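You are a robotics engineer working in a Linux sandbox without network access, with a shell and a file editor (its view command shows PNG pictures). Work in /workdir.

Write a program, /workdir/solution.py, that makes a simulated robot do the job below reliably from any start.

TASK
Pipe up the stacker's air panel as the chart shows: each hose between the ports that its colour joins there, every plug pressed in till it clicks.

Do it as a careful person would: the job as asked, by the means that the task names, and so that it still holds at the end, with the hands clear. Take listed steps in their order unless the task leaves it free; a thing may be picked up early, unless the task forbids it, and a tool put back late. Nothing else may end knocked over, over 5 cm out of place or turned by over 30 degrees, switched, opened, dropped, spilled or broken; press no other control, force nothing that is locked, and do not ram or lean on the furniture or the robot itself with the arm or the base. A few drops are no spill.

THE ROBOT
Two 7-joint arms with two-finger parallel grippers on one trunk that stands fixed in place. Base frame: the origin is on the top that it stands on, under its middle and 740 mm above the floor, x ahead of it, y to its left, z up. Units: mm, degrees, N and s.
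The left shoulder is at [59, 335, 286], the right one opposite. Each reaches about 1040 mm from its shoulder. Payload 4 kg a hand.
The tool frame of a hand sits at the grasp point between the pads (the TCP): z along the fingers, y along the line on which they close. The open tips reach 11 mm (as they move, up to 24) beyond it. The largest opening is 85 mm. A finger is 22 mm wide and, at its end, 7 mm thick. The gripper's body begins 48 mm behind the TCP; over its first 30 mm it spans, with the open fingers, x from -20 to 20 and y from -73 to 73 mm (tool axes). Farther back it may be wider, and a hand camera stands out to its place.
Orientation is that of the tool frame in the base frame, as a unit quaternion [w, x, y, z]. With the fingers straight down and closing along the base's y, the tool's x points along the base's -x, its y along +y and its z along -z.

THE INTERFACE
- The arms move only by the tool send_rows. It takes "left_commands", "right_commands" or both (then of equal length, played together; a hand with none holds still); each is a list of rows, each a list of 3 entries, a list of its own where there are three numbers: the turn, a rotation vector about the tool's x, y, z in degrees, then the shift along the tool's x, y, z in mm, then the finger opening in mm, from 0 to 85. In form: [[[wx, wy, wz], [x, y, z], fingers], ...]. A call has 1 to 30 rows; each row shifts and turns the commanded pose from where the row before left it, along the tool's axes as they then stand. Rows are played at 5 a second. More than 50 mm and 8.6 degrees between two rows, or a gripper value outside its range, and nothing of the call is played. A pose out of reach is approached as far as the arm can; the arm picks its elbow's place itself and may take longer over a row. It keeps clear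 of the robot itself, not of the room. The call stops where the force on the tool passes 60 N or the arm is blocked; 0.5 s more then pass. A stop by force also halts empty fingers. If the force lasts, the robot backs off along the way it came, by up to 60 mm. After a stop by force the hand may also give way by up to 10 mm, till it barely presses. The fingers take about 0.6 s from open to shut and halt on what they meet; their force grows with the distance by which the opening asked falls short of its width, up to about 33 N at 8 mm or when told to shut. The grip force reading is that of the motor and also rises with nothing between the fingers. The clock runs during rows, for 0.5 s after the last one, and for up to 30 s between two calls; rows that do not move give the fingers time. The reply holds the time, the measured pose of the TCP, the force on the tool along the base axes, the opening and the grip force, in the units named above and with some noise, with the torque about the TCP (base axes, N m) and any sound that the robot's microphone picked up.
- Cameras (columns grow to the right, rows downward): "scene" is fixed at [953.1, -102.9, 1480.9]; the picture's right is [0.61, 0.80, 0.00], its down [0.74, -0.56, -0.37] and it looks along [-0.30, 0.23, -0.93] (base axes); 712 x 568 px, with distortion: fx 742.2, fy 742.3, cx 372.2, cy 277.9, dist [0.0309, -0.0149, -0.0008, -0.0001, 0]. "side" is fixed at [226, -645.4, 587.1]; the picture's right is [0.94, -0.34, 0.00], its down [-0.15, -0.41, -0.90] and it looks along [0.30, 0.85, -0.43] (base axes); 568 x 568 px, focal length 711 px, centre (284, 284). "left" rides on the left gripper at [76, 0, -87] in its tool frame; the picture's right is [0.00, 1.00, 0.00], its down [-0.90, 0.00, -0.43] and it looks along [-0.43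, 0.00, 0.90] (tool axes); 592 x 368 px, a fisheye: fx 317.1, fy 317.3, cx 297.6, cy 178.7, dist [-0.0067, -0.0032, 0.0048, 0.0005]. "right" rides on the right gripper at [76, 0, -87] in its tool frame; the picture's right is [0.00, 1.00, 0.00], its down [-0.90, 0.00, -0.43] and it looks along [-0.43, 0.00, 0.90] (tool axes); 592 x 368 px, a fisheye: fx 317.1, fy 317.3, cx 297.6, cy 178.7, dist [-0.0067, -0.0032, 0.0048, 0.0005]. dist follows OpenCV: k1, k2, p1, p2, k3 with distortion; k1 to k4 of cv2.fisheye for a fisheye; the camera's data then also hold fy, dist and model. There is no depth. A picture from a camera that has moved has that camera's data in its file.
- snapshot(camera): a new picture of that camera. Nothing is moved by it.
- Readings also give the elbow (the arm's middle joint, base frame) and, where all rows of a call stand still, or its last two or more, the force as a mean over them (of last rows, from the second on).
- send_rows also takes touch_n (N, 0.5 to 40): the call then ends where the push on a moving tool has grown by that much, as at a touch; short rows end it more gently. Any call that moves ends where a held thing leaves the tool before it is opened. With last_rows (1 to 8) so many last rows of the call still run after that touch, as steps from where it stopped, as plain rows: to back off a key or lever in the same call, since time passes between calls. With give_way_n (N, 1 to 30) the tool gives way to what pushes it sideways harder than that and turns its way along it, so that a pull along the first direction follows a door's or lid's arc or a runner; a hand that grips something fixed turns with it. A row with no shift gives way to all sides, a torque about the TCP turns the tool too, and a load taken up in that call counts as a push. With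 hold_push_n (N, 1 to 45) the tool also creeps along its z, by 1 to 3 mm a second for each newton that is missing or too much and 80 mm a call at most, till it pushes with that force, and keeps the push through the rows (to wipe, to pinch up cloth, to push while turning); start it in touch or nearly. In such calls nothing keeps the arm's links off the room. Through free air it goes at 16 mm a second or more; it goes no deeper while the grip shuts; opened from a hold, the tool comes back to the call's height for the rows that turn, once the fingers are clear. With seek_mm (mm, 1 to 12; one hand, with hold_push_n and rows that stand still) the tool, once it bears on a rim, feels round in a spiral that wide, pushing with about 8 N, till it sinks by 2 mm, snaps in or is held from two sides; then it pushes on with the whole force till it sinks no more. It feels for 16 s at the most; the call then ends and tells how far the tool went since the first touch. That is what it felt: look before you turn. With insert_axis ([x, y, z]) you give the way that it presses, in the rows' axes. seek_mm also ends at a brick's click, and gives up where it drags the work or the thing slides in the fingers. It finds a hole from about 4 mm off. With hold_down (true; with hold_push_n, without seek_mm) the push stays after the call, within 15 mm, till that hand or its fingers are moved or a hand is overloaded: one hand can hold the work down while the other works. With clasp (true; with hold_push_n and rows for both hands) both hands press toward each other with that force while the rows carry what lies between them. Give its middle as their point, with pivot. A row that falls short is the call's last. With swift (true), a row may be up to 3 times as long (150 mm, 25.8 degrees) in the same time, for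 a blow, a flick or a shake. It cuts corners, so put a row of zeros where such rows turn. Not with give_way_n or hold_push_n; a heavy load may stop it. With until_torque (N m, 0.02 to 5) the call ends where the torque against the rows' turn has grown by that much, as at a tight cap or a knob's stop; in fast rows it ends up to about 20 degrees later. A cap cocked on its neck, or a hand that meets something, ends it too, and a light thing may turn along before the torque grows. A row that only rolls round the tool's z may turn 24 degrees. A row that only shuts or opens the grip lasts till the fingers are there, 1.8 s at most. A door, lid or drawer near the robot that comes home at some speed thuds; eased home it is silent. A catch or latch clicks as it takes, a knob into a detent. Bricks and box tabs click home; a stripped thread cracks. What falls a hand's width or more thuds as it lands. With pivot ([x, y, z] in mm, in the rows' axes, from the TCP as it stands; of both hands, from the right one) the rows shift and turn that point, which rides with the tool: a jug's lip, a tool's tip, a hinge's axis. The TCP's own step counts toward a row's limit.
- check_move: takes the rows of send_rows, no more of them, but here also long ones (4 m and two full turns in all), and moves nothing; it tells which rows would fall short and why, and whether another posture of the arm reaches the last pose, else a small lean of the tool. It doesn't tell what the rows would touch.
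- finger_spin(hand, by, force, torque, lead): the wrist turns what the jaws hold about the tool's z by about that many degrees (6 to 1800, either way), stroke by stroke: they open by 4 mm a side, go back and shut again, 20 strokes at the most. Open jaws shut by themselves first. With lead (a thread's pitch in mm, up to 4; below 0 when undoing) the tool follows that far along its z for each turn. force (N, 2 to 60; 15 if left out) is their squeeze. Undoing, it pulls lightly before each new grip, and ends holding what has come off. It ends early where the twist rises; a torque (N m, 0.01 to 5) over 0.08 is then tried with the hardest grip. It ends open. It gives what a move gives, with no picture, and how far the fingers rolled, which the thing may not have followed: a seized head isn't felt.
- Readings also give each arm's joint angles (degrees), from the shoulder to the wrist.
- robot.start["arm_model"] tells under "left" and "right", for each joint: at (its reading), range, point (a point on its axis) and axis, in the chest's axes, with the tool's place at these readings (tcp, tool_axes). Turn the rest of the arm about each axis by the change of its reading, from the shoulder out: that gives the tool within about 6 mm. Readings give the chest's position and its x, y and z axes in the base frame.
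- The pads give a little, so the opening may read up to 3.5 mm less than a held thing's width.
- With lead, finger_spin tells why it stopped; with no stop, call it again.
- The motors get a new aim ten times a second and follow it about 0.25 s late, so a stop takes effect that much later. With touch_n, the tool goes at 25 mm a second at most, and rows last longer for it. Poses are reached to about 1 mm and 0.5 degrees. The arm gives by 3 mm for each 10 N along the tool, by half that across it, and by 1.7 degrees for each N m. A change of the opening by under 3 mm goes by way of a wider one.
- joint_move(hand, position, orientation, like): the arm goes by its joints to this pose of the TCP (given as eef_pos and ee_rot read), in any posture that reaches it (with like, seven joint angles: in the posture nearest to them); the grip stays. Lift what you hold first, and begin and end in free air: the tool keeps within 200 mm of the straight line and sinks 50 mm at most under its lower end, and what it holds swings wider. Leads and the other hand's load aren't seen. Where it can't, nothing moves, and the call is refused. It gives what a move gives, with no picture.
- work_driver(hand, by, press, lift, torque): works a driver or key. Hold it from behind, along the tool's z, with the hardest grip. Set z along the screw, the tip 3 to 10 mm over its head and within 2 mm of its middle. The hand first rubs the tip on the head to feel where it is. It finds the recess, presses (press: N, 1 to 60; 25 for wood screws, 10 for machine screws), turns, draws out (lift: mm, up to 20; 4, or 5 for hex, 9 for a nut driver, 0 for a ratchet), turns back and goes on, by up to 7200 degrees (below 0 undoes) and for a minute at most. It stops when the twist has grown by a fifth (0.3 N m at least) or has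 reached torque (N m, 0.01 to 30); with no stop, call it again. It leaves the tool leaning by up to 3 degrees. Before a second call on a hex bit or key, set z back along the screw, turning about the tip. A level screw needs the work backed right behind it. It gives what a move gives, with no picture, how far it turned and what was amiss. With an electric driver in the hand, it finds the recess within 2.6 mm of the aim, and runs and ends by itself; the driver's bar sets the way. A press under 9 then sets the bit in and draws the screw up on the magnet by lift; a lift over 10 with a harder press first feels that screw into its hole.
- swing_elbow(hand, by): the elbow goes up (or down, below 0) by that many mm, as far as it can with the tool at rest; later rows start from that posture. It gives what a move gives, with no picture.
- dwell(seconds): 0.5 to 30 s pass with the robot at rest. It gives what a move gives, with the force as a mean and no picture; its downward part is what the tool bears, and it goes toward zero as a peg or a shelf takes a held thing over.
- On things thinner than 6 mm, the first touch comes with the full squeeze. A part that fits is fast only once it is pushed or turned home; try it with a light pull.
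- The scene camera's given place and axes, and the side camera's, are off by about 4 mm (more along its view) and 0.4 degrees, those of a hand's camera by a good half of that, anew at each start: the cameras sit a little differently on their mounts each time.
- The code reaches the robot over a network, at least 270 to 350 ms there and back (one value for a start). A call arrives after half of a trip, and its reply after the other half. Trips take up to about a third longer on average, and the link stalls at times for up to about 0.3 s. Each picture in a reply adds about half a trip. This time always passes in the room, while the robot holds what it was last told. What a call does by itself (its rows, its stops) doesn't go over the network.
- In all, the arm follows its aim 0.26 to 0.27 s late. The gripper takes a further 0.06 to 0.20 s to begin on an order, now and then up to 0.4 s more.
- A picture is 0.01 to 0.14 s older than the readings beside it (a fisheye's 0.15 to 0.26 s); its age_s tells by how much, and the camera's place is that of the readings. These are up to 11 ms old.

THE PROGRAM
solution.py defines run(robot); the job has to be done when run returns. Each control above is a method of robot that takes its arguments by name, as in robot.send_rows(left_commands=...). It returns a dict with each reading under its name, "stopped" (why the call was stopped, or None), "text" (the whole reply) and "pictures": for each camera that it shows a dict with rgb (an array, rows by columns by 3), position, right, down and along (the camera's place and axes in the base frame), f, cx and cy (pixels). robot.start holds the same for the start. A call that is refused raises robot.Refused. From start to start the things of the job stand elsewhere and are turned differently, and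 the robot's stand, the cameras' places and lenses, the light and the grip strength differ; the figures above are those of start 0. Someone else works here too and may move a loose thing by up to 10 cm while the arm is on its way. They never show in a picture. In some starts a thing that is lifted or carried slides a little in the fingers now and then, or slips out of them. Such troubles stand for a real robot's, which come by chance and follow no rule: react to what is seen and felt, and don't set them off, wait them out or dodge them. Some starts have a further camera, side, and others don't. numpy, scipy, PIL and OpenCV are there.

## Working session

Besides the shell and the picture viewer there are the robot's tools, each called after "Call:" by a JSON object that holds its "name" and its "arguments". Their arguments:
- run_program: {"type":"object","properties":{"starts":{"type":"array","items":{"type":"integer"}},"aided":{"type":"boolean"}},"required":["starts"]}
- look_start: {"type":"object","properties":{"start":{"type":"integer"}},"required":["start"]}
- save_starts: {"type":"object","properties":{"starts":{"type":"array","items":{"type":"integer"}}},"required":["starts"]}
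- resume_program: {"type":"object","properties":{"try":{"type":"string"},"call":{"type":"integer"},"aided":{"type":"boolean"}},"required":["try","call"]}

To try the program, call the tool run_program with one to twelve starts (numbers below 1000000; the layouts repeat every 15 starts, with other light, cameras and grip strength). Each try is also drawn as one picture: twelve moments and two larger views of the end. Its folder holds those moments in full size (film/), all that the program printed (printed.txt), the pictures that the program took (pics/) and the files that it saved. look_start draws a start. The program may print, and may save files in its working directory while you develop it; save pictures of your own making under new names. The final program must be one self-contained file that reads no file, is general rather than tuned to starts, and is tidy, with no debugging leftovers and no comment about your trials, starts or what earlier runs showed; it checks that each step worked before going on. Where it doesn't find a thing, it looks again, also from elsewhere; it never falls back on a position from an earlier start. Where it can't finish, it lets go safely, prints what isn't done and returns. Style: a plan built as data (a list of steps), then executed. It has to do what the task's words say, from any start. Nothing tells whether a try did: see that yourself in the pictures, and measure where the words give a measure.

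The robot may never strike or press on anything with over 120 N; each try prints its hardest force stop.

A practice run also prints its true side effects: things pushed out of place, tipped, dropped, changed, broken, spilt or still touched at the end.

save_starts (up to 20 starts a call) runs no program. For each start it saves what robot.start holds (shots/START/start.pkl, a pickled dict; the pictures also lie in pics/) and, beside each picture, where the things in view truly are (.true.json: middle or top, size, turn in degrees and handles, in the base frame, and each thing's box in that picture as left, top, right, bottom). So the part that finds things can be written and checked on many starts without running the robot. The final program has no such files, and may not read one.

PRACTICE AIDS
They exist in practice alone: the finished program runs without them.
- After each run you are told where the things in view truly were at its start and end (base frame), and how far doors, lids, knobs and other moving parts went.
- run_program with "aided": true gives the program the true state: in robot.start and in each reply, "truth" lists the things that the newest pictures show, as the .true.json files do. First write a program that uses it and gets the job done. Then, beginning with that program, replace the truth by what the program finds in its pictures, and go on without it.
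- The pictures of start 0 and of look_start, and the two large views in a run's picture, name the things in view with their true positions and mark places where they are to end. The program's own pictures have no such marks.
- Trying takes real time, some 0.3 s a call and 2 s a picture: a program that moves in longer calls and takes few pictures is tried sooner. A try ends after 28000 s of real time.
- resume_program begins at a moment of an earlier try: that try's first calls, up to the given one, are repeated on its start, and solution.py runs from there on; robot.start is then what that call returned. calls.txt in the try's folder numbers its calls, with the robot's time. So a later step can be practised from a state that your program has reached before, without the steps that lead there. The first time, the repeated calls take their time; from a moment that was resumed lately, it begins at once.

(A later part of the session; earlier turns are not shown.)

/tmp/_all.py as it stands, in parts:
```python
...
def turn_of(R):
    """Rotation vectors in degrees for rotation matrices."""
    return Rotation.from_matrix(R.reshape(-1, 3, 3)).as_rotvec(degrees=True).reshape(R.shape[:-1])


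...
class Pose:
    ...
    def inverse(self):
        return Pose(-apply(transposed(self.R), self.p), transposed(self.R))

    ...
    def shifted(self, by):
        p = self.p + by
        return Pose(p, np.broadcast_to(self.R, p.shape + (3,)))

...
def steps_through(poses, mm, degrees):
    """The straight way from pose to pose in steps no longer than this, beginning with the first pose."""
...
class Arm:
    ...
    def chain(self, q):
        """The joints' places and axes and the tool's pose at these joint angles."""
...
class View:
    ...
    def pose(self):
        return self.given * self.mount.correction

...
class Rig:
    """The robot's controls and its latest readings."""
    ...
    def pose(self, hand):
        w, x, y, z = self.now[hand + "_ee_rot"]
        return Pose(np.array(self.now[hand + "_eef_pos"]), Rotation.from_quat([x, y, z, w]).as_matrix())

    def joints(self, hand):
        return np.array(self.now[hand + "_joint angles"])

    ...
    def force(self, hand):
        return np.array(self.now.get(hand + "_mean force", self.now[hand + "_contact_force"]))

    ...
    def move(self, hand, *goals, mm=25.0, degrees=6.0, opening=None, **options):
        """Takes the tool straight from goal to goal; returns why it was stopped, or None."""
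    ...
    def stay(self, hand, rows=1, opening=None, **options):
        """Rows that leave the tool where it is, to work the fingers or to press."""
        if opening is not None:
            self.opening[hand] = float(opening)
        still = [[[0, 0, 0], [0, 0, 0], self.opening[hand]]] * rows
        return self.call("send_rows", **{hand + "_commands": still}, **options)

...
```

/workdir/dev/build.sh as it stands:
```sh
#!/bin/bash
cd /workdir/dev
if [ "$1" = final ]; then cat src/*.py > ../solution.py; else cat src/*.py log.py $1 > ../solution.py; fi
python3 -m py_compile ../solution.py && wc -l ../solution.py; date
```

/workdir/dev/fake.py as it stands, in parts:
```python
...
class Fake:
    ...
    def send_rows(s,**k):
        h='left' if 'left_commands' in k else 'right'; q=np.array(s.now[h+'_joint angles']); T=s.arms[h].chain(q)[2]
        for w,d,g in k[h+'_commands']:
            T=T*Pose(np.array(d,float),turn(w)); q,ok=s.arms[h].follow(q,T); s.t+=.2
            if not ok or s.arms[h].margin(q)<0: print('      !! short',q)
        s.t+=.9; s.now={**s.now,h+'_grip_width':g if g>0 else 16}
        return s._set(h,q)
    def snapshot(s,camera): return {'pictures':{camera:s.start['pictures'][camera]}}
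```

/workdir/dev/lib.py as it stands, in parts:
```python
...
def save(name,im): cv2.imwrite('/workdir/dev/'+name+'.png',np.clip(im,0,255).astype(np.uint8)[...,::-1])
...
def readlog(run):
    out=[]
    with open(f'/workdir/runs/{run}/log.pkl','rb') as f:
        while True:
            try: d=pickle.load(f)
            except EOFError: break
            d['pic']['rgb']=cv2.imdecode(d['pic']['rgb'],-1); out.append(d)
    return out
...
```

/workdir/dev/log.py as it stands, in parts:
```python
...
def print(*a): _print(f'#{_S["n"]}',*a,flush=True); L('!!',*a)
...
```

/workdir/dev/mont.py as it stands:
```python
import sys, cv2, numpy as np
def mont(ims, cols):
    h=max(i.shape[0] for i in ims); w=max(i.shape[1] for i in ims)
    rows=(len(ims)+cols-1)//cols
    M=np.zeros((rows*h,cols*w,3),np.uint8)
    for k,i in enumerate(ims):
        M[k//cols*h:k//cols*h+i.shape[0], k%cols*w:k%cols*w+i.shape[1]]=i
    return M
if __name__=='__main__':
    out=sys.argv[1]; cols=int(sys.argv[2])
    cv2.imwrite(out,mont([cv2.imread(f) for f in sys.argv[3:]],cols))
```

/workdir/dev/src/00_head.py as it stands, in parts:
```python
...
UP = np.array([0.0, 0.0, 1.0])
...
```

Call:
{"name": "run_program", "arguments": {"starts": [0,9,6], "aided": true}}

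```text
start 0: the program ran to its end; ended at 959 s after 324 calls; force stops 0; side effects: none; picture: runs/009_start0/film.png
truly, at the start (base frame, mm): blue air hose middle [358.0, 30.0, 4.0]; blue hose plug middle [466.0, 79.0, 8.0], turned 126.0 degrees; blue hose plug middle [438.0, 117.0, 8.0], turned 126.0 degrees; green air hose middle [306.0, 76.0, 9.0]; green hose plug middle [396.0, 157.0, 8.0], turned 145.0 degrees; green hose plug middle [335.0, 192.0, 9.0], turned 152.0 degrees; yellow air hose middle [275.0, 169.0, 4.0]; yellow hose plug middle [329.0, 275.0, 8.0], turned 166.0 degrees; yellow hose plug middle [278.0, 288.0, 8.0], turned 164.0 degrees; red air hose middle [853.0, 561.0, 4.0]; red hose plug middle [798.0, 456.0, 8.0], turned 141.0 degrees; red hose plug middle [761.0, 486.0, 8.0], turned 141.0 degrees; black air hose middle [778.0, 703.0, 4.0]; black hose plug middle [762.0, 585.0, 8.0], turned 161.0 degrees; black hose plug middle [717.0, 601.0, 8.0], turned 161.0 degrees; hose chart middle [289.0, 521.0, 133.0], turned 47.0 degrees
truly, at the end (base frame, mm): blue air hose middle [533.0, 274.0, 181.0]; blue hose plug middle [502.0, 234.0, 73.0], turned 1.0 degrees; blue hose plug middle [558.0, 291.0, 59.0], turned 32.0 degrees; green air hose middle [579.0, 395.0, 133.0]; green hose plug middle [470.0, 414.0, 69.0], turned -3.0 degrees; green hose plug middle [589.0, 322.0, 59.0], turned -21.0 degrees; yellow air hose middle [514.0, 363.0, 168.0]; yellow hose plug middle [406.0, 351.0, 69.0], turned 0.0 degrees; yellow hose plug middle [621.0, 354.0, 60.0], turned 45.0 degrees; red air hose middle [603.0, 420.0, 159.0]; red hose plug middle [654.0, 386.0, 60.0], turned -178.0 degrees; red hose plug middle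 [586.0, 432.0, 32.0], turned 153.0 degrees; black air hose middle [609.0, 434.0, 173.0]; black hose plug middle [520.0, 463.0, 70.0], turned 11.0 degrees; black hose plug middle [685.0, 418.0, 59.0], turned 17.0 degrees; hose chart middle [293.0, 524.0, 133.0], turned 47.0 degrees
#49 fit the black hose: the black plug didn't click into D
#163 fit the red hose: the fingers met something on their way to the red plug
#169 fit the red hose: the fingers met something on their way to the red plug
#175 fit the red hose: the fingers met something on their way to the red plug
#181 fit the red hose: the fingers met something on their way to the red plug
#190 fit the red hose: the second red plug can't be reached
#314 fit the red hose: the second red plug can't be reached
#314 fit the red hose: the second red plug can't be reached
#314 fit the red hose: the second red plug can't be reached
#314 fit the red hose: the second red plug can't be reached
#314 fit the red hose: the second red plug can't be reached
#324 Not done: fit the red hose
real 1653 s, cpu 249 s

start 9: the program ran to its end; ended at 2235 s after 710 calls; force stops 0; side effects: ap yellow hose b is still touched; picture: runs/009_start9/film.png
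truly, at the start (base frame, mm): blue air hose middle [371.0, 131.0, 4.0]; blue hose plug middle [372.0, 250.0, 8.0], turned -169.0 degrees; blue hose plug middle [325.0, 240.0, 8.0], turned -169.0 degrees; green air hose middle [227.0, 134.0, 4.0]; green hose plug middle [256.0, 248.0, 8.0], turned 178.0 degrees; green hose plug middle [208.0, 250.0, 8.0], turned 178.0 degrees; yellow air hose middle [99.0, 125.0, 4.0]; yellow hose plug middle [102.0, 243.0, 8.0], turned -170.0 degrees; yellow hose plug middle [55.0, 235.0, 8.0], turned -170.0 degrees; red air hose middle [361.0, 865.0, 4.0]; red hose plug middle [308.0, 759.0, 8.0], turned 142.0 degrees; red hose plug middle [270.0, 789.0, 8.0], turned 142.0 degrees; black air hose middle [63.0, 865.0, 4.0]; black hose plug middle [126.0, 765.0, 8.0], turned -159.0 degrees; black hose plug middle [82.0, 748.0, 8.0], turned -159.0 degrees; decaf pod middle [260.0, -200.0, 22.0], turned 103.0 degrees
truly, at the end (base frame, mm): blue air hose middle [371.0, 131.0, 4.0]; blue hose plug middle [372.0, 250.0, 8.0], turned -169.0 degrees; blue hose plug middle [325.0, 240.0, 8.0], turned -169.0 degrees; green air hose middle [258.0, 537.0, 159.0]; green hose plug middle [290.0, 495.0, 59.0], turned 118.0 degrees; green hose plug middle [249.0, 562.0, 32.0], turned 122.0 degrees; yellow air hose middle [144.0, 298.0, 133.0]; yellow hose plug middle [140.0, 384.0, 69.0], turned 90.0 degrees; yellow hose plug middle [104.0, 317.0, 19.0], turned -157.0 degrees; red air hose middle [182.0, 475.0, 14.0]; red hose plug middle [165.0, 589.0, 16.0], turned 180.0 degrees; red hose plug middle [183.0, 584.0, 18.0], turned 168.0 degrees; black air hose middle [219.0, 588.0, 173.0]; black hose plug middle [290.0, 630.0, 60.0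], turned -131.0 degrees; black hose plug middle [141.0, 545.0, 69.0], turned -117.0 degrees; decaf pod middle [260.0, -200.0, 22.0], turned 103.0 degrees
truly, parts that move: stapler arm turns from 0 (shut) to 9 (open) degrees: -0 at the start, -0 to -0 on the way, -0 at the end
 the black hose: no loose black plug can be made out
#154 fit the black hose: no loose black plug can be made out
#182 fit the yellow hose: the second yellow plug can't be reached
#182 fit the yellow hose: the second yellow plug can't be reached
#182 fit the yellow hose: the second yellow plug can't be reached
#182 fit the yellow hose: the second yellow plug can't be reached
#182 fit the yellow hose: the second yellow plug can't be reached
#192 fit the blue hose: the fingers met something on their way to the blue plug
#200 fit the blue hose: the fingers met something on their way to the blue plug
#208 fit the blue hose: the fingers met something on their way to the blue plug
#216 fit the blue hose: the fingers met something on their way to the blue plug
#224 fit the blue hose: the fingers met something on their way to the blue plug
#254 fit the red hose: the red plug didn't click into DOWN
#308 fit the red hose: no loose red plug can be made out
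#315 fit the red hose: the red hose is out of reach
#320 fit the red hose: the red hose is out of reach
#322 fit the red hose: the red hose is out of reach
#329 fit the green hose: the second green plug can't be reached
#329 fit the green hose: the second green plug can't be reached
#329 fit the green hose: the second green plug can't be reached
#329 fit the green hose: the second green plug can't be reached
#329 fit the green hose: the second green plug can't be reached
#379 fit the yellow hose: no loose yellow plug can be made out
#392 fit the yellow hose: no loose yellow plug can be made out
#410 fit the yellow hose: no loose yellow plug can be made out
#417 fit the yellow hose: no loose yellow plug can be made out
#436 fit the yellow hose: no loose yellow plug can be made out
#450 fit the blue hose: the fingers met something on their way to the blue plug
#462 fit the blue hose: the fingers met something on their way to the blue plug
#477 fit the blue hose: the blue plug isn't where it was
#490 fit the blue hose: the fingers met something on their way to the blue plug
#502 fit the blue hose: the blue plug isn't where it was
#508 fit the red hose: the red hose is out of reach
#567 fit the red hose: no loose red plug can be made out
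#607 fit the red hose: no loose red plug can be made out
#653 fit the red hose: no loose red plug can be made out
#701 fit the red hose: no loose red plug can be made out
#710 Not done: fit the green hose; fit the yellow hose; fit the blue hose; fit the red hose
real 3527 s, cpu 780 s

start 6: the program ran to its end; ended at 935 s after 312 calls; force stops 0; side effects: none; picture: runs/009_start6/film.png
truly, at the start (base frame, mm): blue air hose middle [418.0, 4.0, 4.0]; blue hose plug middle [526.0, 51.0, 8.0], turned 125.0 degrees; blue hose plug middle [499.0, 90.0, 8.0], turned 125.0 degrees; green air hose middle [328.0, 28.0, 4.0]; green hose plug middle [421.0, 100.0, 8.0], turned 139.0 degrees; green hose plug middle [385.0, 131.0, 8.0], turned 139.0 degrees; yellow air hose middle [306.0, 148.0, 4.0]; yellow hose plug middle [397.0, 224.0, 8.0], turned 142.0 degrees; yellow hose plug middle [359.0, 254.0, 8.0], turned 142.0 degrees; red air hose middle [887.0, 544.0, 4.0]; red hose plug middle [806.0, 457.0, 8.0], turned 125.0 degrees; red hose plug middle [778.0, 496.0, 8.0], turned 125.0 degrees; black air hose middle [810.0, 649.0, 4.0]; black hose plug middle [750.0, 548.0, 8.0], turned 138.0 degrees; black hose plug middle [714.0, 580.0, 8.0], turned 138.0 degrees; hose chart middle [464.0, 619.0, 133.0], turned 42.0 degrees
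truly, at the end (base frame, mm): blue air hose middle [572.0, 232.0, 180.0]; blue hose plug middle [594.0, 255.0, 59.0], turned -73.0 degrees; blue hose plug middle [537.0, 199.0, 73.0], turned -131.0 degrees; green air hose middle [575.0, 343.0, 174.0]; green hose plug middle [505.0, 379.0, 69.0], turned -36.0 degrees; green hose plug middle [625.0, 287.0, 59.0], turned -19.0 degrees; yellow air hose middle [549.0, 342.0, 159.0]; yellow hose plug middle [441.0, 315.0, 69.0], turned -5.0 degrees; yellow hose plug middle [657.0, 319.0, 59.0], turned -5.0 degrees; red air hose middle [664.0, 435.0, 136.0]; red hose plug middle [688.0, 350.0, 59.0], turned 118.0 degrees; red hose plug middle [618.0, 493.0, 69.0], turned 144.0 degrees; black air hose middle [640.0, 397.0, 170.0]; black hose plug middle [721.0, 383.0, 59.0], turned 62.0 degrees; black hose plug middle [555.0, 428.0, 69.0], turned 90.0 degrees; hose chart middle [464.0, 619.0, 133.0], turned 42.0 degrees
#32 fit the black hose: the fingers met something on their way to the black plug
#41 fit the black hose: the fingers met something on their way to the black plug
#50 fit the black hose: the fingers met something on their way to the black plug
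#59 fit the black hose: the fingers met something on their way to the black plug
#66 fit the black hose: the fingers met something on their way to the black plug
#250 fit the black hose: the fingers met something on their way to the black plug
#257 fit the black hose: the fingers met something on their way to the black plug
#264 fit the black hose: the fingers met something on their way to the black plug
#312 All hoses are in.
real 1661 s, cpu 249 s
```

```bash
cd /workdir/dev; cat > lg.py <<'E'
import sys,re
run=sys.argv[1]; a,b=int(sys.argv[2]),int(sys.argv[3]); n=0; full=len(sys.argv)>4
for l in open(f'/workdir/runs/{run}/log.txt'):
    m=re.match(r'\s+#(\d+)',l)
    if m: n=int(m.group(1))
    if a<=n<=b:
        l=re.sub(r' t=\d+ cpu \d+ real \d+| cpu \d+|\.0\b','',l.strip())
        l=re.sub(r'the force on the tool changed by as much.*','TOUCH',l); l=re.sub(r'it sank and bears.*','SANK',l)
        l=re.sub(r'\(look<|<fit|<execute','',l); l=re.sub(r'\s+',' ',l).replace('[ ','[').replace(' ]',']')
        if not full:
            if l.startswith('route'): continue
            l=re.sub(r' q\[[^]]*\]','',l)
            if ' dq ' in l: l=re.sub(r' F\[[^]]*\]','',l)
        print(l[:230])
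E
python3 lg.py 009_start0 25 52; echo; python3 lg.py 009_start0 150 164
```

```text
#25 look left refresh<g) true [([589, 620, 9], 30, 86), ([629, 639, 8], 32, 90)]
refresh
#26 look scene (scene<leads<locate) true [([589, 620, 9], 30, 86), ([629, 639, 8], 32, 90)]
#27 l dq 4 p[593.1 701.6 175.5] w48.3
#28 look left look_at<look_anew) true [([589, 620, 9], 30, 86), ([629, 639, 8], 32, 90)]
refresh [701.5 626.1 206.1] ax[-15 17 -97] m0.42 v1 err[72.3 -12.7 196.7] tilt 13/90
#29 l dq 0 p[677.9 601.2 277.9] w48.3
#30 look left look_at<look_anew) true [([589, 620, 9], 30, 86), ([629, 639, 8], 32, 90)]
refresh [590.8 618. 8.] ax[-49 87 0] m0.75 v1f err[1.1 -0.6 -1.] tilt 90/86 | [631.6 637. 7.9] ax[-53 85 0] m0.73 v1f err[1.8 -0.7 -0.1] tilt 90/90
#31 l dq 4 p[572.2 594.6 120.3] w48.3
#32 look left look_at<look_anew) true [([589, 620, 9], 30, 86), ([629, 639, 8], 32, 90)]
refresh [631.7 637.3 7.9] ax[-53 85 0] m0.85 v2f err[1.9 -0.5 -0.1] tilt 90/90 | [591.5 618. 8.1] ax[-52 85 -3] m0.78 v2f err[1.7 -0.7 -0.9] tilt 88/86
first_plug black left cost 4.6 tilt 35 plug [206.8 192.5 7.9] x-from -103 -> D from 60 top 113
#33 l rows 1 p[572.3 594.5 120.2] F[0.2 -0. 0.2] w32.4
#34 l dq 3 p[601.4 570.1 277.5] w32.4
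#35 l dq 1 p[656.5 597.5 83.5] w32.4
#36 look left refresh<g) true [([589, 620, 9], 30, 86), ([629, 639, 8], 32, 90)]
refresh [591.5 618.3 7.9] ax[-51 86 -3] m0.67 v2f err[1.7 -0.4 -1.2] tilt 89/86 | [631.9 637.5 8.] ax[-53 85 1] m0.65 v2f err[2.1 -0.2 -0.] tilt 90/90
#37 l rows 6 touch=12 p[642.2 620.8 44.1] F[0.2 0.4 0.4] w32.4
#38 l rows 5 touch=6 p[634.4 632.5 26.2] F[0. -0.3 -0.1] w32.4
#39 l rows 1 p[634.5 632.5 26.4] F[0. 0.1 -0.3] w15.7
#40 look left take<seat_first) true [([589, 620, 9], 30, 86), ([630, 639, 8], 32, 90)]
in-hand err (n,y,a) [0. -0.2 0.8] tilt believed 90 true 90
#41 l rows 7 p[634.8 632.8 132.4] F[0.3 0. -0.6] w15.7
#42 l dq 1 p[681.2 436.8 366.9] w15.7
#43 l rows 19 p[681.2 438.7 91.5] F[0.8 1. -0.1] w15.7
miss [-0.2 2.1 0.5] 0.4deg
#44 look left press_in<seat_first) true [([614, 398, 40], 12, 6), ([685, 421, 83], 6, 1)]
in-hand err (n,y,a) [0.3 -0.9 1.4] tilt believed 0 true 1
#45 l rows 3 touch=8 p[680.6 435.5 82.6] F[-0.1 0. -0.3] w15.7
#46 l rows 7 touch=5 p[680.7 435.7 77.4] F[-1.6 -0.2 -0.7] w15.7 TOUCH
miss [-0.7 -0.9 7.4] 0.4deg
#47 l rows 3 hold_=22 seek_=5 p[680.7 437.4 68.6] F[-3.5 0.7 9.8] w15.7 [[0.1, 1.8, -7.3]] SANK
#48 l rows 8 touch=20 p[680.8 437.7 68.3] F[-6.4 0.4 14.4] w15.7
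miss [0.1 0.3 10.3] 0.8deg
#49 l rows 3 hold_=22 seek_=5 p[678.6 437.2 68.6] F[-1.2 1.4 8.1] w15.7 [[-2.4, -0.7, 0.4]]
!! fit the black hose: the black plug didn't click into D
#50 l rows 6 p[677.1 436.4 84.] F[0.7 -0.3 -0.8] w15.7
miss [-1.5 -0.8 -6.3] 0.7deg
#51 l rows 9 p[678.6 437.7 205.6] F[0.6 -0.3 -0.3] w15.7
#52 l dq 1 p[634.5 546.4 138.6] w15.7

#150 l rows 11 touch=20 p[653.9 367.7 69.1] F[-3.6 -2.2 12.7] w15.8 snap
miss [0.1 -0.6 10.2] 0.9deg
#151 l rows 1 p[653.9 367.7 69.2] F[-0. -0.1 0.2] w31.6
#152 l rows 6 p[653.9 314.2 98.3] F[-0.2 0.7 0.8] w31.6
miss [-0.1 0.2 -7.6] 0.7deg
#153 look left press_in<seat_first) true [([654, 386, 60], -178, 1), ([597, 443, 31], 155, 13)]
refresh
#154 l dq 1 p[564.8 335.5 208.4] w31.6
#155 look left look_at<look_anew) true [([654, 386, 60], -178, 1), ([597, 443, 31], 155, 13)]
refresh [598.3 444.7 32.2] ax[23 5 -97] m0.56 v1 err[1.6 1.8 -0.3] tilt 14/13
#156 l dq 2 p[564.2 336. 318.6] w31.6
#157 l dq 1 p[620.4 484.4 358.2] w31.6
#158 l dq 0 p[590.6 524.3 126.2] w31.6
#159 look left look_at<look_anew) true [([654, 386, 60], -178, 1), ([597, 443, 31], 155, 13)]
refresh [597.2 443.2 34.2] ax[21 4 -98] m0.85 v2 err[0.5 0.2 1.7] tilt 12/13
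second_plug red left cost 52.2 tilt 55 plug [44.7 80.4 34.2] x-from 74 -> DOWN from 60 top 115
#160 l dq 2 p[633.5 527.8 281.5] w31.6
#161 l dq 1 p[556.1 487.5 100.2] w31.6
#162 look left refresh<g) true [([654, 386, 60], -178, 1), ([597, 443, 31], 155, 13)]
refresh [597.5 443.8 34.3] ax[20 3 -98] m0.89 v3 err[0.8 0.9 1.8] tilt 11/13
#163 l rows 6 touch=12 p[567.2 477.7 85.8] F[-2.1 2.7 6.1] w31.9 TOUCH
miss [-10.8 12.6 21.3] 0.4deg
!! fit the red hose: the fingers met something on their way to the red plug
#164 l rows 1 p[566.9 478.3 85.] F[-2.6 2.4 5.2] w31.9
```

```bash
cd /workdir/dev; cat > sh.py <<'E'
# sh.py run n n n ... : montage of logged pictures
from lib import *
D=readlog(sys.argv[1]); ims=[]
for a in sys.argv[2:]:
    d=min(D,key=lambda d:abs(d['n']-int(a))); im=d['pic']['rgb'].copy()
    if d['cam']=='scene': im=im[60:428,60:652].copy()
    ims.append(cv2.putText(im,f"{d['n']} {d['cam']}",(4,14),0,.5,(255,0,255),1))
save('m1',mont(ims,2 if len(ims)<=4 else 3))
E
python3 sh.py 009_start0 41 154 157 160
```

```text
(no output)
```

View /workdir/dev/m1.png

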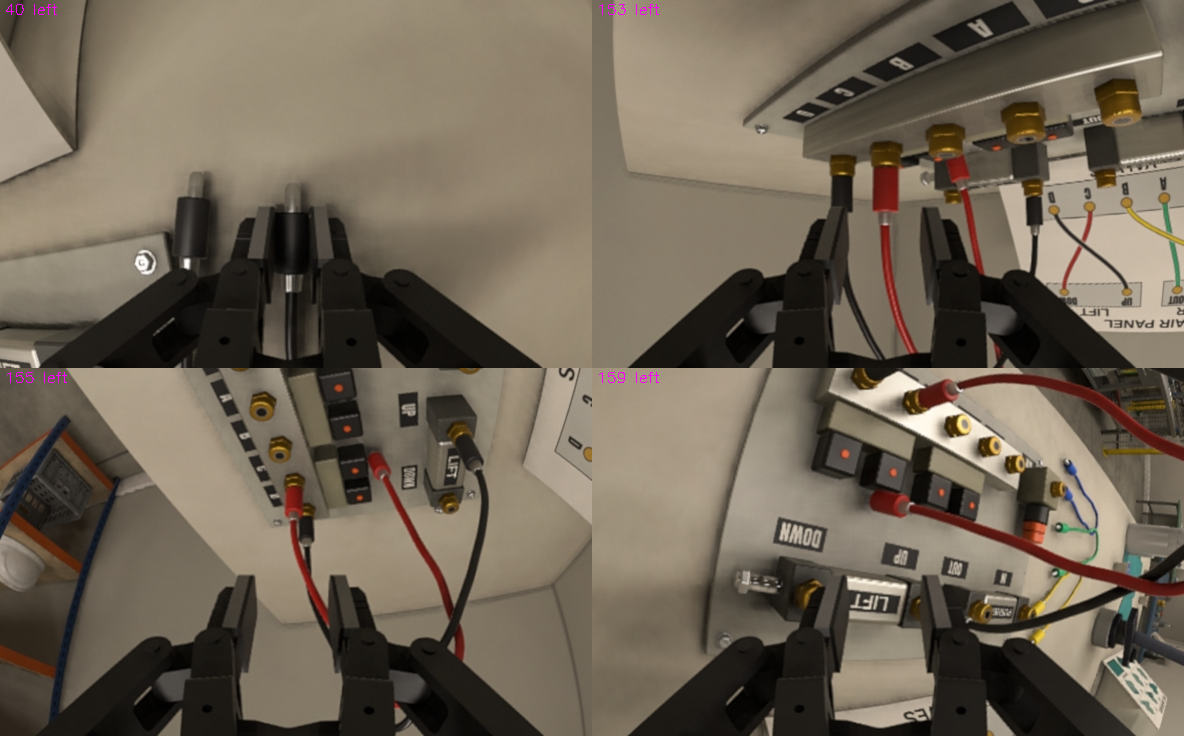

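```bash
cd /workdir/dev; for s in 0 6 9; do echo "== $s"; grep -E "^(first_plug|second_plug|staging|order)" ../runs/009_start$s/log.txt | uniq | sed -E 's/ +/ /g; s/\.[0-9]([] ])/\1/g' | cut -c1-110 | head -24; done; python3 lg.py 009_start6 26 34; python3 lg.py 009_start9 183 193
```

```text
== 0
order ('black', 'red', 'green', 'yellow', 'blue')
first_plug None
staging black left cost 9 tilt -15 plug [245 107 7] x-from -154 -> [203 192 8. ] dir 75
first_plug black left cost 4 tilt 35 plug [206 192 7] x-from -103 -> D from 60 top 113
first_plug None
staging black left cost 18 tilt -30 plug [162 130 7] x-from 32 -> [183 109 12. ] dir -105
first_plug black left cost 7 tilt 45 plug [187 108 7] x-from 73 -> D from 60 top 113
second_plug black left cost 1 tilt 45 plug [22. 16 59] x-from -135 -> UP from -150 top 115
first_plug None
staging red left cost 6 tilt -15 plug [193 -8 8] x-from 8 -> [194. 118 8. ] dir -105
first_plug red left cost 12 tilt 35 plug [257 97 7] x-from -99 -> C from -135 top 113
second_plug red left cost 52 tilt 55 plug [44 80 34] x-from 74 -> DOWN from 60 top 115
second_plug red left cost 51 tilt 55 plug [42 80 34] x-from 74 -> DOWN from 60 top 115
second_plug red left cost 48 tilt 55 plug [42 80 34] x-from 74 -> DOWN from 60 top 115
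second_plug red left cost 48 tilt 55 plug [40 80 34] x-from 74 -> DOWN from 60 top 160
second_plug None
first_plug green left cost 9 tilt 45 plug [-319 88 7] x-from 18 -> A from -150 top 113
second_plug green left cost 3 tilt 55 plug [-76 67 34] x-from -165 -> OUT from -150 top 115
first_plug yellow left cost 10 tilt 45 plug [-265 151 8] x-from 30 -> IN from -135 top 113
second_plug yellow left cost 11 tilt 45 plug [-106 105 34] x-from -150 -> B from -105 top 160
first_plug blue left cost 5 tilt 45 plug [-308 -83 8] x-from -9 -> AIR from -135 top 114
second_plug blue left cost 2 tilt 45 plug [-108 -45 35] x-from -135 -> P from -105 top 115
second_plug None
== 6
order ('black', 'red', 'yellow', 'green', 'blue')
first_plug None
staging black left cost 14 tilt -15 plug [229 96 8] x-from -177 -> [208 159 8. ] dir 60
first_plug None
staging black left cost 5 tilt 15 plug [226 152 7] x-from 69 -> [226 152 8. ] dir 30
first_plug black left cost 10 tilt 45 plug [205 163. 8. ] x-from 60 -> D from 135 top 113
first_plug black left cost 10 tilt 45 plug [205 163 8] x-from 60 -> D from 135 top 113
first_plug black left cost 10 tilt 45 plug [205 163. 8] x-from 61 -> D from 135 top 113
first_plug black left cost 9 tilt 45 plug [205 163. 8] x-from 60 -> D from 135 top 113
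first_plug None
staging red left cost 12 tilt -30 plug [213 38 7] x-from -10 -> [-253 40 8. ] dir -0
first_plug red left cost 5 tilt 45 plug [-252 40. 8] x-from -175 -> DOWN from -165 top 113
second_plug red left cost 2 tilt 55 plug [116 75 34] x-from -165 -> C from 165 top 115
first_plug yellow left cost 6 tilt 45 plug [-253 117 8] x-from -173 -> IN from -135 top 113
second_plug yellow left cost 2 tilt 55 plug [-104 102. 34] x-from -150 -> B from -150 top 115
first_plug green left cost 9 tilt 45 plug [-327. 60. 8] x-from 4 -> A from -150 top 113
second_plug green left cost 17 tilt 55 plug [-77 72 34] x-from -165 -> OUT from 180 top 160
first_plug blue left cost 6 tilt 55 plug [-284 -95 8] x-from -10 -> P from 150 top 113
second_plug blue left cost 3 tilt 55 plug [-106 -64 26] x-from -135 -> AIR from 165 top 116
first_plug black left cost 30 tilt 45 plug [205 163 8] x-from 60 -> D from 120 top 114
first_plug black left cost 28 tilt 45 plug [205 163 8] x-from 59 -> D from 120 top 114
first_plug black left cost 28 tilt 45 plug [205 163 8] x-from 59 -> D from 120 top 114
first_plug black left cost 28 tilt 45 plug [205 164 9] x-from 60 -> D from 120 top 114
second_plug black left cost 19 tilt 55 plug [170 8 26. ] x-from 75 -> UP from 105 top 205
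== 9
order ('green', 'black', 'yellow', 'blue', 'red')
first_plug green left cost 7 tilt 45 plug [-293 34 8] x-from 178 -> A from -60 top 113
second_plug None
first_plug black left cost 15 tilt 35 plug [226 165 7] x-from 21 -> D from -135 top 113
second_plug black left cost 1 tilt 45 plug [66. 41 56] x-from 30 -> UP from 30 top 115
first_plug yellow left cost 14 tilt 45 plug [-299 187 7] x-from 11 -> IN from -90 top 112
second_plug None
first_plug blue left cost 5 tilt 45 plug [-292 -82 7] x-from -169 -> AIR from -135 top 113
first_plug blue left cost 4 tilt 45 plug [-292 -82 7] x-from 11 -> AIR from -135 top 113
first_plug blue left cost 4 tilt 45 plug [-292 -82 8. ] x-from 11 -> AIR from -135 top 113
first_plug blue left cost 4 tilt 45 plug [-292 -82 7] x-from -169 -> AIR from -135 top 113
first_plug blue left cost 4 tilt 45 plug [-292 -82 8. ] x-from 11 -> AIR from -135 top 113
first_plug red left cost 12 tilt 35 plug [221 -18 7] x-from -39 -> DOWN from 30 top 113
first_plug None
staging None
first_plug None
staging None
first_plug None
staging None
second_plug None
second_plug black left cost 12 tilt 55 plug [105 26 40] x-from 37 -> UP from 45 top 115
first_plug blue left cost 4 tilt 45 plug [-292 -83 8. ] x-from 11 -> AIR from -120 top 113
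first_plug blue left cost 4 tilt 45 plug [-292 -83 8. ] x-from 11 -> AIR from -120 top 113
first_plug blue left cost 4 tilt 45 plug [-292 -83 8] x-from 11 -> AIR from -120 top 113
#26 l dq 4 p[676.5 597.5 79.4] w48.5
#27 look left look_at<look_anew) true [([686, 582, 9], 14, 87), ([708, 590, 8], 24, 90)]
refresh [709.5 587.1 7.9] ax[-41 91 -1] m1.04 v2f err[0.9 -1.5 -0.1] tilt 90/90
first_plug None
staging black left cost 5.5 tilt 15 plug [226.9 152.5 7.9] x-from 69 -> [226.9 152.5 8.] dir 30
#28 l rows 1 p[676.5 597.6 79.3] F[0. 0.1 0.1] w32.2
#29 l dq 2 p[715.3 573.5 93.7] w32.2
#30 look left refresh<g) true [([686, 582, 9], 14, 87), ([708, 590, 8], 24, 90)]
refresh [709.6 586.9 7.5] ax[-41 91 -2] m1.05 v3f err[1. -1.7 -0.6] tilt 89/90
#31 l rows 6 touch=12 p[711. 583.1 47.] F[-0.3 -0.1 -0.4] w32.2
#32 l rows 5 touch=6 p[710.3 587.3 39.2] F[-0.4 -0.6 -0.4] w32.2 TOUCH
miss [1.8 -2.2 13.2] 0.3deg
!! fit the black hose: the fingers met something on their way to the black plug
#33 l rows 1 p[709.7 586.7 39.7] F[0.3 0.2 0.3] w32.2
#34 l rows 6 p[714.9 574.7 101.9] F[0.2 0.7 0.4] w32.2
miss [-0.6 2.3 -0.9] 0.1deg
== fit black
#183 l dq 0 p[167.1 478.4 353.6] w32.2
#184 l dq 0 p[307.9 343.9 188.5] w32.2
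#185 l dq 1 p[345.1 241.8 87.2] w32.2
#186 look left look_at<look_anew) true [([372, 250, 8], -169, 90), ([325, 240, 8], -169, 90)]
refresh [370.5 246.6 7.6] ax[-19 98 1] m1.08 v2f err[-1.7 -1.9 -0.4] tilt 90/90 | [323.4 237.6 7.8] ax[-19 98 0] m0.77 v1f err[-1.9 -0.9 -0.2] tilt 90/90
first_plug blue left cost 5.3 tilt 45 plug [-292.9 -82.7 7.6] x-from -169 -> AIR from -135 top 113
#187 l dq 1 p[496. 244.2 116.1] w32.2
refused joint_move was refus from [7 56 -42 82 -128 -94 6] to [20 61 -42 92 -132 -94 -4] w32.2 p[496. 244.2 116.1] -> [382.3 187.1 74.2]
#189 l rows 6 p[439.5 208.7 91.6] F[-0.5 0. 0.1] w32.2
miss [57.2 21.6 17.4] 6.6deg
#190 look left refresh<g) true [([372, 250, 8], -169, 90), ([325, 240, 8], -169, 90)]
refresh [370.7 247.1 7.8] ax[-19 98 1] m1.12 v3f err[-1.6 -1.4 -0.1] tilt 90/90 | [323.7 238.2 7.9] ax[-18 98 0] m1.09 v2f err[-1.6 -0.3 -0.1] tilt 90/90
#191 l rows 10 touch=12 p[387.5 229.2 39.1] F[0.6 -0.1 -0.7] w32.2
#192 l rows 5 touch=6 p[384.2 230.6 36.3] F[0.8 0.6 0.2] w32.2
miss [11.4 -5.8 11.1] 0.3deg
!! fit the blue hose: the fingers met something on their way to the blue plug
#193 l rows 1 p[384.2 230.6 36.3] F[-0.2 -0.1 -0.2] w32.2
```

```bash
cd /workdir/dev; cat > x2.py <<'E'
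def run(robot):
    rig=Rig(robot)
    def txt(r): return [l for l in r['text'].split('\n') if not any(l.startswith(x) for x in('left_','right_','chest','time'))]
    T=rig.pose('left'); _print(T.p,rig.joints('left'),rig.now['left_elbow'],rig.joints('right'))
    arm=rig.arms['left']; G=arm.chain(np.array([20,61,-42,92,-132,-94,-4.]))[2]
    way=steps_through([T,G],25,6); st=way[:-1].inverse()*way[1:]
    rows=[[w.tolist(), s.tolist(), 32] for w, s in zip(turn_of(st.R), st.p)]
    _print(robot.check_move(left_commands=rows)['text'])
    r=robot.send_rows(left_commands=rows); _print(txt(r),r['left_eef_pos'],r['left_joint angles'],r['left_elbow'])
E
./build.sh x2.py; sed -n '186,190p' ../runs/009_start9/calls.txt; sed -n '44,50p' ../runs/009_start0/calls.txt
```

```text
2171 ../solution.py
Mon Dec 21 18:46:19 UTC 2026
186 646.9 s snapshot
187 663.6 s joint_move
188 665.7 s send_rows
189 666.1 s snapshot
190 671.9 s send_rows
44 156.5 s snapshot
45 158.2 s send_rows
46 160.0 s send_rows
47 163.5 s send_rows
48 166.0 s send_rows
49 183.1 s send_rows
50 185.1 s send_rows
```

Call:
{"name": "resume_program", "arguments": {"try": "009_start9", "call": 187}}

```text
start 9: the program ran to its end; ended at 692 s after 2 calls; force stops 0; side effects: ap yellow hose b is still touched; picture: runs/010_start9/film.png
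truly, at the start (base frame, mm): blue air hose middle [371.0, 131.0, 4.0]; blue hose plug middle [372.0, 250.0, 8.0], turned -169.0 degrees; blue hose plug middle [325.0, 240.0, 8.0], turned -169.0 degrees; green air hose middle [227.0, 134.0, 4.0]; green hose plug middle [256.0, 248.0, 8.0], turned 178.0 degrees; green hose plug middle [208.0, 250.0, 8.0], turned 178.0 degrees; yellow air hose middle [99.0, 125.0, 4.0]; yellow hose plug middle [102.0, 243.0, 8.0], turned -170.0 degrees; yellow hose plug middle [55.0, 235.0, 8.0], turned -170.0 degrees; red air hose middle [361.0, 865.0, 4.0]; red hose plug middle [308.0, 759.0, 8.0], turned 142.0 degrees; red hose plug middle [270.0, 789.0, 8.0], turned 142.0 degrees; black air hose middle [63.0, 865.0, 4.0]; black hose plug middle [126.0, 765.0, 8.0], turned -159.0 degrees; black hose plug middle [82.0, 748.0, 8.0], turned -159.0 degrees; decaf pod middle [260.0, -200.0, 22.0], turned 103.0 degrees
truly, at the end (base frame, mm): blue air hose middle [371.0, 131.0, 4.0]; blue hose plug middle [372.0, 250.0, 8.0], turned -169.0 degrees; blue hose plug middle [325.0, 240.0, 8.0], turned -169.0 degrees; green air hose middle [265.0, 535.0, 166.0]; green hose plug middle [291.0, 495.0, 62.0], turned 115.0 degrees; green hose plug middle [255.0, 557.0, 40.0], turned 113.0 degrees; yellow air hose middle [136.0, 301.0, 134.0]; yellow hose plug middle [140.0, 385.0, 69.0], turned 88.0 degrees; yellow hose plug middle [104.0, 316.0, 19.0], turned 162.0 degrees; red air hose middle [361.0, 865.0, 4.0]; red hose plug middle [308.0, 759.0, 8.0], turned 142.0 degrees; red hose plug middle [270.0, 789.0, 8.0], turned 142.0 degrees; black air hose middle [240.0, 613.0, 151.0]; black hose plug middle [290.0, 630.0, 59.0], turned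 -136.0 degrees; black hose plug middle [241.0, 650.0, 30.0], turned -141.0 degrees; decaf pod middle [260.0, -200.0, 22.0], turned 103.0 degrees
[496.  244.1 115.9] [   6.9   55.9  -42.6   82.2 -128.1  -93.9    5.4] [404.8, 297.2, 523.3] [ 48.1  24.1  -0.4  80.6   0.2  75.3 131.5]
left hand would fall short: row 5 (row 5: the arm would meet the other arm; short by 22.0 mm and 2.0 degrees; no clear posture reaches the last pose from here; it does with the tool turned by [-2.0, 10.0, 11.0] degrees about the base axes)
['left hand out of reach, approached as far as the arm can: row 5 (row 5: the arm would meet the other arm; short by 21.0 mm and 2.0 degrees)', "left joints allow a turn about the tool's z of: [190.0, 0.0]"] [420.4, 210.2, 86.8] [7.5, 68.8, -62.2, 89.7, -119.7, -107.2, -11.0] [447.5, 288.0, 443.8]
```

```bash
cd /workdir/dev; python3 sh.py 009_start6 17 22 24 27 30 36; cp m1.png m2.png; python3 lg.py 009_start6 11 25 | cut -c1-170;  grep -n -E "second_plug None" ../runs/009_start9/log.txt | cut -d: -f1 | head -12 | tr '\n' ' '; python3 lg.py 009_start9 24 40 | cut -c1-170
```

```text
#11 l dq 1 p[730.2 530.4 78.2] w85.2
#12 look left look_at<look_anew) true [([750, 548, 8], 138, 90), ([714, 580, 8], 138, 90)]
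refresh [716.2 581.4 8.6] ax[-67 -74 0] m1.20 v3f err[1.2 0.3 0.6] tilt 90/90 | [751.5 549.3 8.4] ax[-67 -74 0] m1.17 v2f err[0.5 0.2 0.4] tilt 90/90
first_plug None
staging black left cost 14.8 tilt -15 plug [229.7 96.1 8.4] x-from -177 -> [208.8 159.8 8.] dir 60
#13 l rows 1 p[730.2 530.1 78.5] F[-0.1 0.2 -0.1] w31.4
#14 l dq 2 p[743.6 541. 94.9] w31.4
#15 look left refresh<g) true [([750, 548, 8], 138, 90), ([714, 580, 8], 138, 90)]
refresh [751.7 549. 8.3] ax[-67 -74 1] m1.20 v3f err[0.7 -0.1 0.3] tilt 90/90 | [716.2 581.2 8.6] ax[-67 -74 1] m1.18 v3f err[1.2 0.1 0.6] tilt 90/90
#16 l rows 7 touch=12 p[751.9 548.2 47.4] F[-0.5 0.1 -0.3] w31.4
miss [-0.4 -1.7 -0.7] 0.2deg
#17 l rows 5 touch=6 p[756.3 554.6 27.2] F[-0.2 -0.4 -0.9] w31.4
#18 l rows 1 p[756.4 553.7 27.] F[0. 0.1 0.] w15.8
#19 look left take<stage) true [([750, 547, 8], 138, 90), ([714, 580, 8], 138, 90)]
in-hand err (n,y,a) [-0.3 0.3 1.2] tilt believed 90 true 90
#20 l rows 30 p[694.6 574.5 121.] F[-0.5 0. 0.8] w15.8
#21 l rows 6 p[693.4 575.7 41.9] F[0.4 -0.4 1.] w15.8
miss [0.2 2.6 1.2] 0.3deg
#22 l rows 4 touch=5 p[693.7 575.7 41.7] F[0.1 0.7 0.5] w15.8 TOUCH
miss [0.5 2.6 15.] 0.3deg
#23 l rows 1 p[693.7 575.8 41.6] F[-0. -0.3 0.2] w48.5
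#24 l rows 6 p[688.1 590.7 104.4] F[-0.1 0.2 -0.2] w48.5
miss [-1.4 -1.3 -0.] 0.0deg
#25 look left refresh<g) true [([686, 582, 9], 14, 87), ([708, 590, 8], 24, 90)]
refresh [709.5 587.5 7.9] ax[-41 91 0] m0.56 v1f err[0.9 -1.1 -0.1] tilt 90/90
64 68 72 76 80 322 326 330 334 338 643 647 #24 l rows 8 p[303.7 503.2 96.6] F[-0.5 -0.1 -1.3] w15.8
#25 look left press_in<seat_first) true [([289, 495, 84], 118, 1), ([255, 559, 40], 116, 5)]
in-hand err (n,y,a) [0.7 -0.1 0.4] tilt believed 0 true 1
#26 l rows 3 touch=8 p[303.8 503.5 88.7] F[0. 0.9 0.] w15.8
#27 l rows 7 touch=5 p[303.4 502.8 83.7] F[-0.3 -0.3 -0.1] w15.8 TOUCH
miss [-0.4 -0.7 8.3] 0.3deg
#28 l rows 3 hold_=22 seek_=5 p[305.7 504.1 70.2] F[0.9 0.3 8.8] w15.8 snap [[1.7, 1.1, -9.3]] SANK
#29 l rows 1 p[305.7 504. 70.1] F[0.2 -0. 0.3] w32.3
#30 l rows 6 p[347.8 529.1 112.5] F[0.2 0.3 1.4] w32.3
#31 look left press_in<seat_first) true [([290, 495, 59], 118, 0), ([256, 558, 41], 116, 0)]
refresh [255.9 558.6 44.] ax[-21 -7 -98] m0.81 v1 err[-0.4 0.5 1.6] tilt 13/0
#32 l dq 0 p[351.1 577.1 268.5] w32.3
#33 l dq 1 p[255.3 634.5 141.] w32.3
#34 look left look_at<look_anew) true [([290, 495, 59], 118, 0), ([256, 558, 41], 116, 0)]
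refresh [253.8 558.3 43.5] ax[-1 -3 -100] m0.97 v2 err[-2.2 0.2 1.] tilt 2/0
second_plug None
!! fit the green hose: the second green plug can't be reached
== fit green
refresh [253.8 558.3 43.5] ax[-1 -3 -100] m0.97 v2 err[-2.2 0.2 1.] tilt 2/0
second_plug None
!! fit the green hose: the second green plug can't be reached
== fit green
refresh [253.8 558.3 43.5] ax[-1 -3 -100] m0.97 v2 err[-2.2 0.2 1.] tilt 2/0
second_plug None
!! fit the green hose: the second green plug can't be reached
== fit green
refresh [253.8 558.3 43.5] ax[-1 -3 -100] m0.97 v2 err[-2.2 0.2 1.] tilt 2/0
second_plug None
!! fit the green hose: the second green plug can't be reached
== fit green
refresh [253.8 558.3 43.5] ax[-1 -3 -100] m0.97 v2 err[-2.2 0.2 1.] tilt 2/0
second_plug None
!! fit the green hose: the second green plug can't be reached
== fit black
refresh
#35 l dq 0 p[99.1 760.5 87.2] w32.3
#36 look left look_at<look_anew) true [([126, 765, 8], -159, 90), ([82, 748, 8], -159, 90)]
refresh [79.7 750.4 8.1] ax[36 -93 0] m1.14 v2f err[-1.8 1. 0.1] tilt 90/90 | [124.4 766.7 7.9] ax[35 -94 0] m0.75 v1f err[-1.1 0.3 -0.1] tilt 90/90
first_plug black left cost 15.5 tilt 35 plug [226.3 165.3 7.9] x-from 21 -> D from -135 top 113
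#37 l dq 1 p[117.2 786.2 101.7] w32.3
#38 look left refresh<g) true [([126, 765, 8], -159, 90), ([82, 748, 8], -159, 90)]
refresh [124.4 767.1 8.2] ax[35 -94 0] m0.91 v2f err[-1.1 0.7 0.2] tilt 90/90
#39 l rows 7 touch=12 p[121.4 777.6 48.3] F[-0.5 -0.7 1.] w32.3
#40 l rows 5 touch=6 p[121.4 772.9 26.8] F[-0.4 -0.6 -0.4] w32.3
```

View /workdir/dev/m2.png

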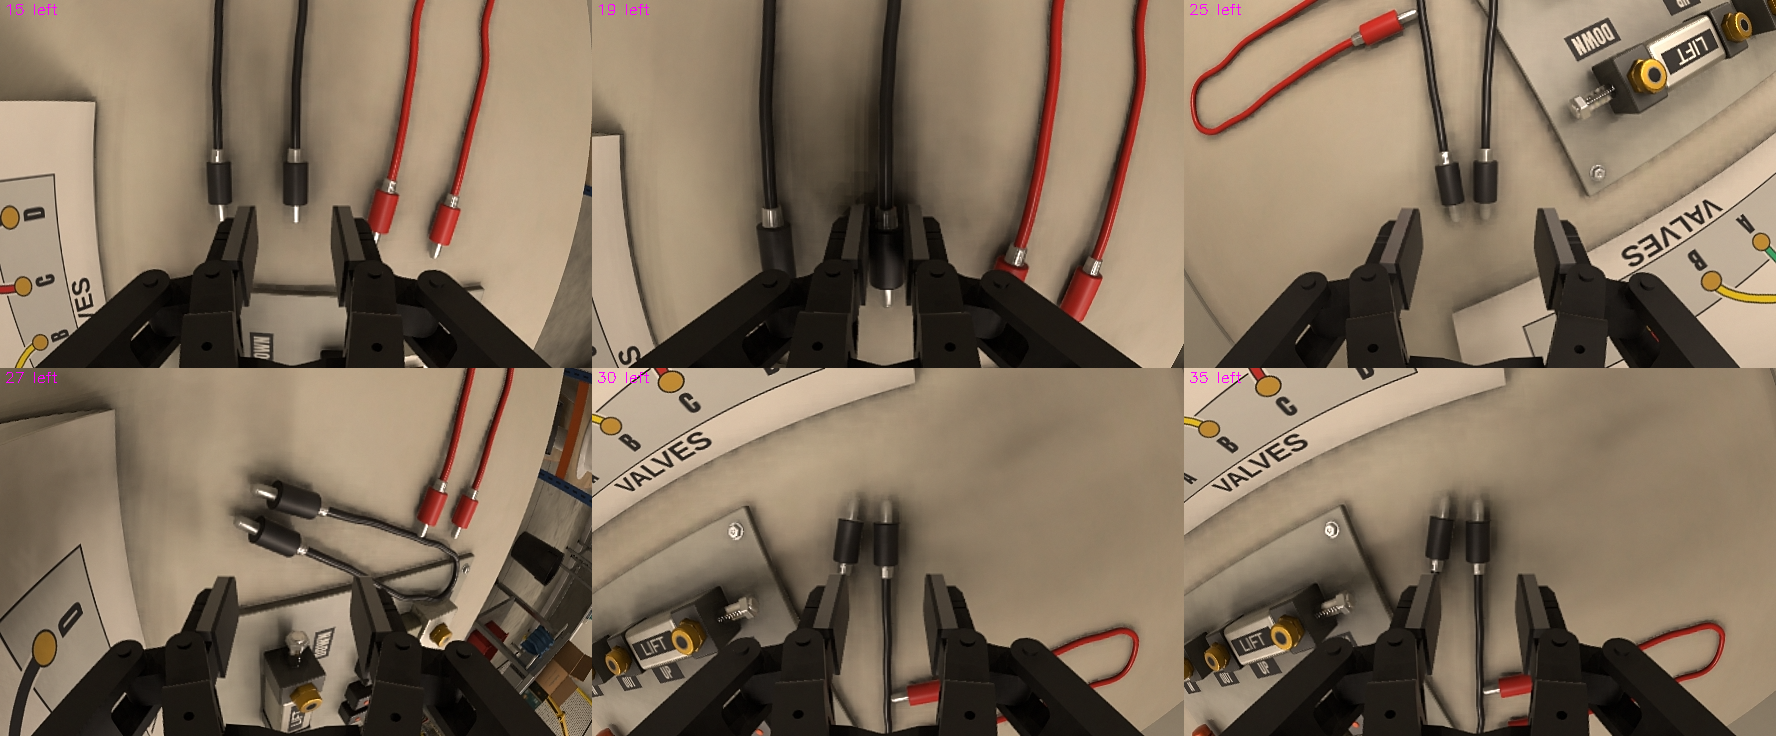

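```bash
cd /workdir/dev; python3 lg.py 009_start9 245 268 | cut -c1-170; python3 lg.py 009_start9 52 64 | cut -c1-190; python3 sh.py 009_start9 53 56 59 62 249 270; cat > x2.py <<'E'
def run(robot):
    rig=Rig(robot); rig.opening['left']=0
    def txt(): return [l for l in rig.now['text'].split('\n') if not any(l.startswith(x) for x in('left_','right_','chest','time','left joints'))]
    def show(tag):
        r=robot.snapshot(camera='left'); _print(tag,rig.pose('left').p,rig.force('left'),txt(),[(t['centre'],t['tilt']) for t in r['truth'] if t['name']=='black hose plug'])
    show('start'); tool=rig.pose('left')
    rig.stay('left', 3, hold_push_n=22, seek_mm=5, insert_axis=(tool.R.T @ -UP).tolist()); show('seek')
    try:
        rig.stay('left', 5, hold_push_n=30, insert_axis=(tool.R.T @ -UP).tolist()); show('push')
    except Setback as e: _print(e)
    for i in range(4):
        rig.move('left',rig.pose('left').shifted(1.5*UP),mm=1.5); show('up')
E
./build.sh x2.py
```

```text
#246 l rows 8 p[199.8 954.3 803.2] F[0.8 0. -0.1] w16
miss [-1.8 2.2 -0.3] 0.6deg
#247 l dq 6 p[129.5 651.7 217.] w16
#248 l rows 8 p[130.3 651.4 100.8] F[0.1 -0.7 -0.4] w16
#249 look left press_in<seat_first) true [([140, 635, 94], 31, 1), ([181, 565, 32], -8, 6)]
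in-hand err (n,y,a) [-0. 0.2 -0.] tilt believed 0 true 1
#250 l rows 2 touch=8 p[129.5 651. 92.6] F[-0.5 -0.3 -1.3] w16
#251 l rows 7 touch=5 p[130.5 651.6 83.4] F[0.7 0.5 -3.] w16 TOUCH
miss [0.8 -0.2 3.4] 0.1deg
#252 l rows 11 touch=20 p[130.3 651.8 79.] F[1.4 -0.6 -1.1] w16 TOUCH
miss [-0.2 0.2 11.] 0.5deg
#253 l rows 3 hold_=22 seek_=5 p[129.8 652.3 78.2] F[0.3 0.5 8.5] w16 [[-0.4, 0.5, -0.8]] SANK
#254 l rows 7 touch=20 p[129.7 652.5 78.] F[-0.1 -0.2 -1.3] w16 TOUCH
miss [-0.1 0.2 10.] 0.6deg
!! fit the red hose: the red plug didn't click into DOWN
#255 l rows 6 p[129.6 652.1 99.2] F[0. -0.2 -0.6] w16
#256 l rows 8 p[129.1 654.2 205.7] F[0. 0.4 -0.4] w16
miss [-0.6 1.7 0.9] 0.4deg
#257 l rows 30 touch=4 p[131.2 653.2 87.2] F[0.2 -0.5 -0.3] w16 TOUCH
miss [2.1 -1. 87.2] 0.1deg
#258 l rows 1 p[131.3 653.2 87.6] F[-0. 0.1 -0.3] w32.2
#259 l rows 6 p[103.2 700.3 122.1] F[1.2 -0.3 0.] w32.2
== fit red
#260 look left refresh<g) true [([165, 589, 16], 180, 91), ([183, 584, 18], 168, 97)]
refresh
#261 l dq 2 p[287.5 774.2 87.4] w32.2
#262 look left look_at<look_anew) true [([165, 589, 16], 180, 91), ([183, 584, 18], 168, 97)]
refresh
#263 l dq 0 p[279.1 741.5 79.8] w32.2
#264 look left look_at<look_anew) true [([165, 589, 16], 180, 91), ([183, 584, 18], 168, 97)]
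refresh
#265 l dq 2 p[230.9 797.2 79.5] w32.2
#266 look left look_at<look_anew) true [([165, 589, 16], 180, 91), ([183, 584, 18], 168, 97)]
refresh
#267 look scene (scene<leads<locate) true [([165, 589, 16], 180, 91), ([183, 584, 18], 168, 97)]
#268 l dq 0 p[173. 554.3 187.1] w32.2
#52 look left press_in<seat_first) true [([290, 630, 59], -136, 0), ([249, 606, 54], -136, 5)]
refresh [245.4 607.8 56.1] ax[-1 9 -100] m0.55 v1 err[-3.6 2. 0.6] tilt 5/5
#53 l dq 0 p[340.4 575.2 356.5] w32.5
#54 l dq 1 p[251. 648.2 322.4] w32.5
#55 l dq 1 p[223.8 663. 108.4] w32.5
#56 look left look_at<look_anew) true [([290, 630, 59], -136, 0), ([249, 606, 54], -136, 5)]
refresh [247.3 606. 56.3] ax[2 7 -100] m0.62 v2 err[-1.6 0.1 0.8] tilt 4/5
second_plug black left cost 1.7 tilt 45 plug [66. 41.8 56.3] x-from 30 -> UP from 30 top 115
#57 l dq 0 p[237.8 701.8 344.4] w32.5
#58 l dq 2 p[213.7 657.1 120.1] w32.5
#59 look left refresh<g) true [([290, 630, 59], -136, 0), ([249, 606, 54], -136, 5)]
refresh [251.8 599.2 52.7] ax[-7 22 -97] m0.72 v1 err[2.7 -6.5 -2.8] tilt 13/5
#60 l rows 8 touch=12 p[236.5 622. 81.2] F[0.2 -0.2 -1.2] w32.5
#61 l rows 5 touch=6 p[246. 609.5 66.7] F[-0.1 0.4 1.] w32.5
#62 l rows 1 p[245.8 609.8 66.6] F[-0.1 0. 0.1] w16
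#63 look left take<seat_second) true [([290, 630, 59], -136, 0), ([249, 606, 54], -136, 5)]
in-hand err (n,y,a) [7.4 0.2 -1.1] tilt believed 13 true 5
#64 l rows 26 touch=7 p[130.2 558.4 107.2] F[0.6 0.5 0.5] w16
2174 ../solution.py
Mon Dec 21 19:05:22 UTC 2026
```

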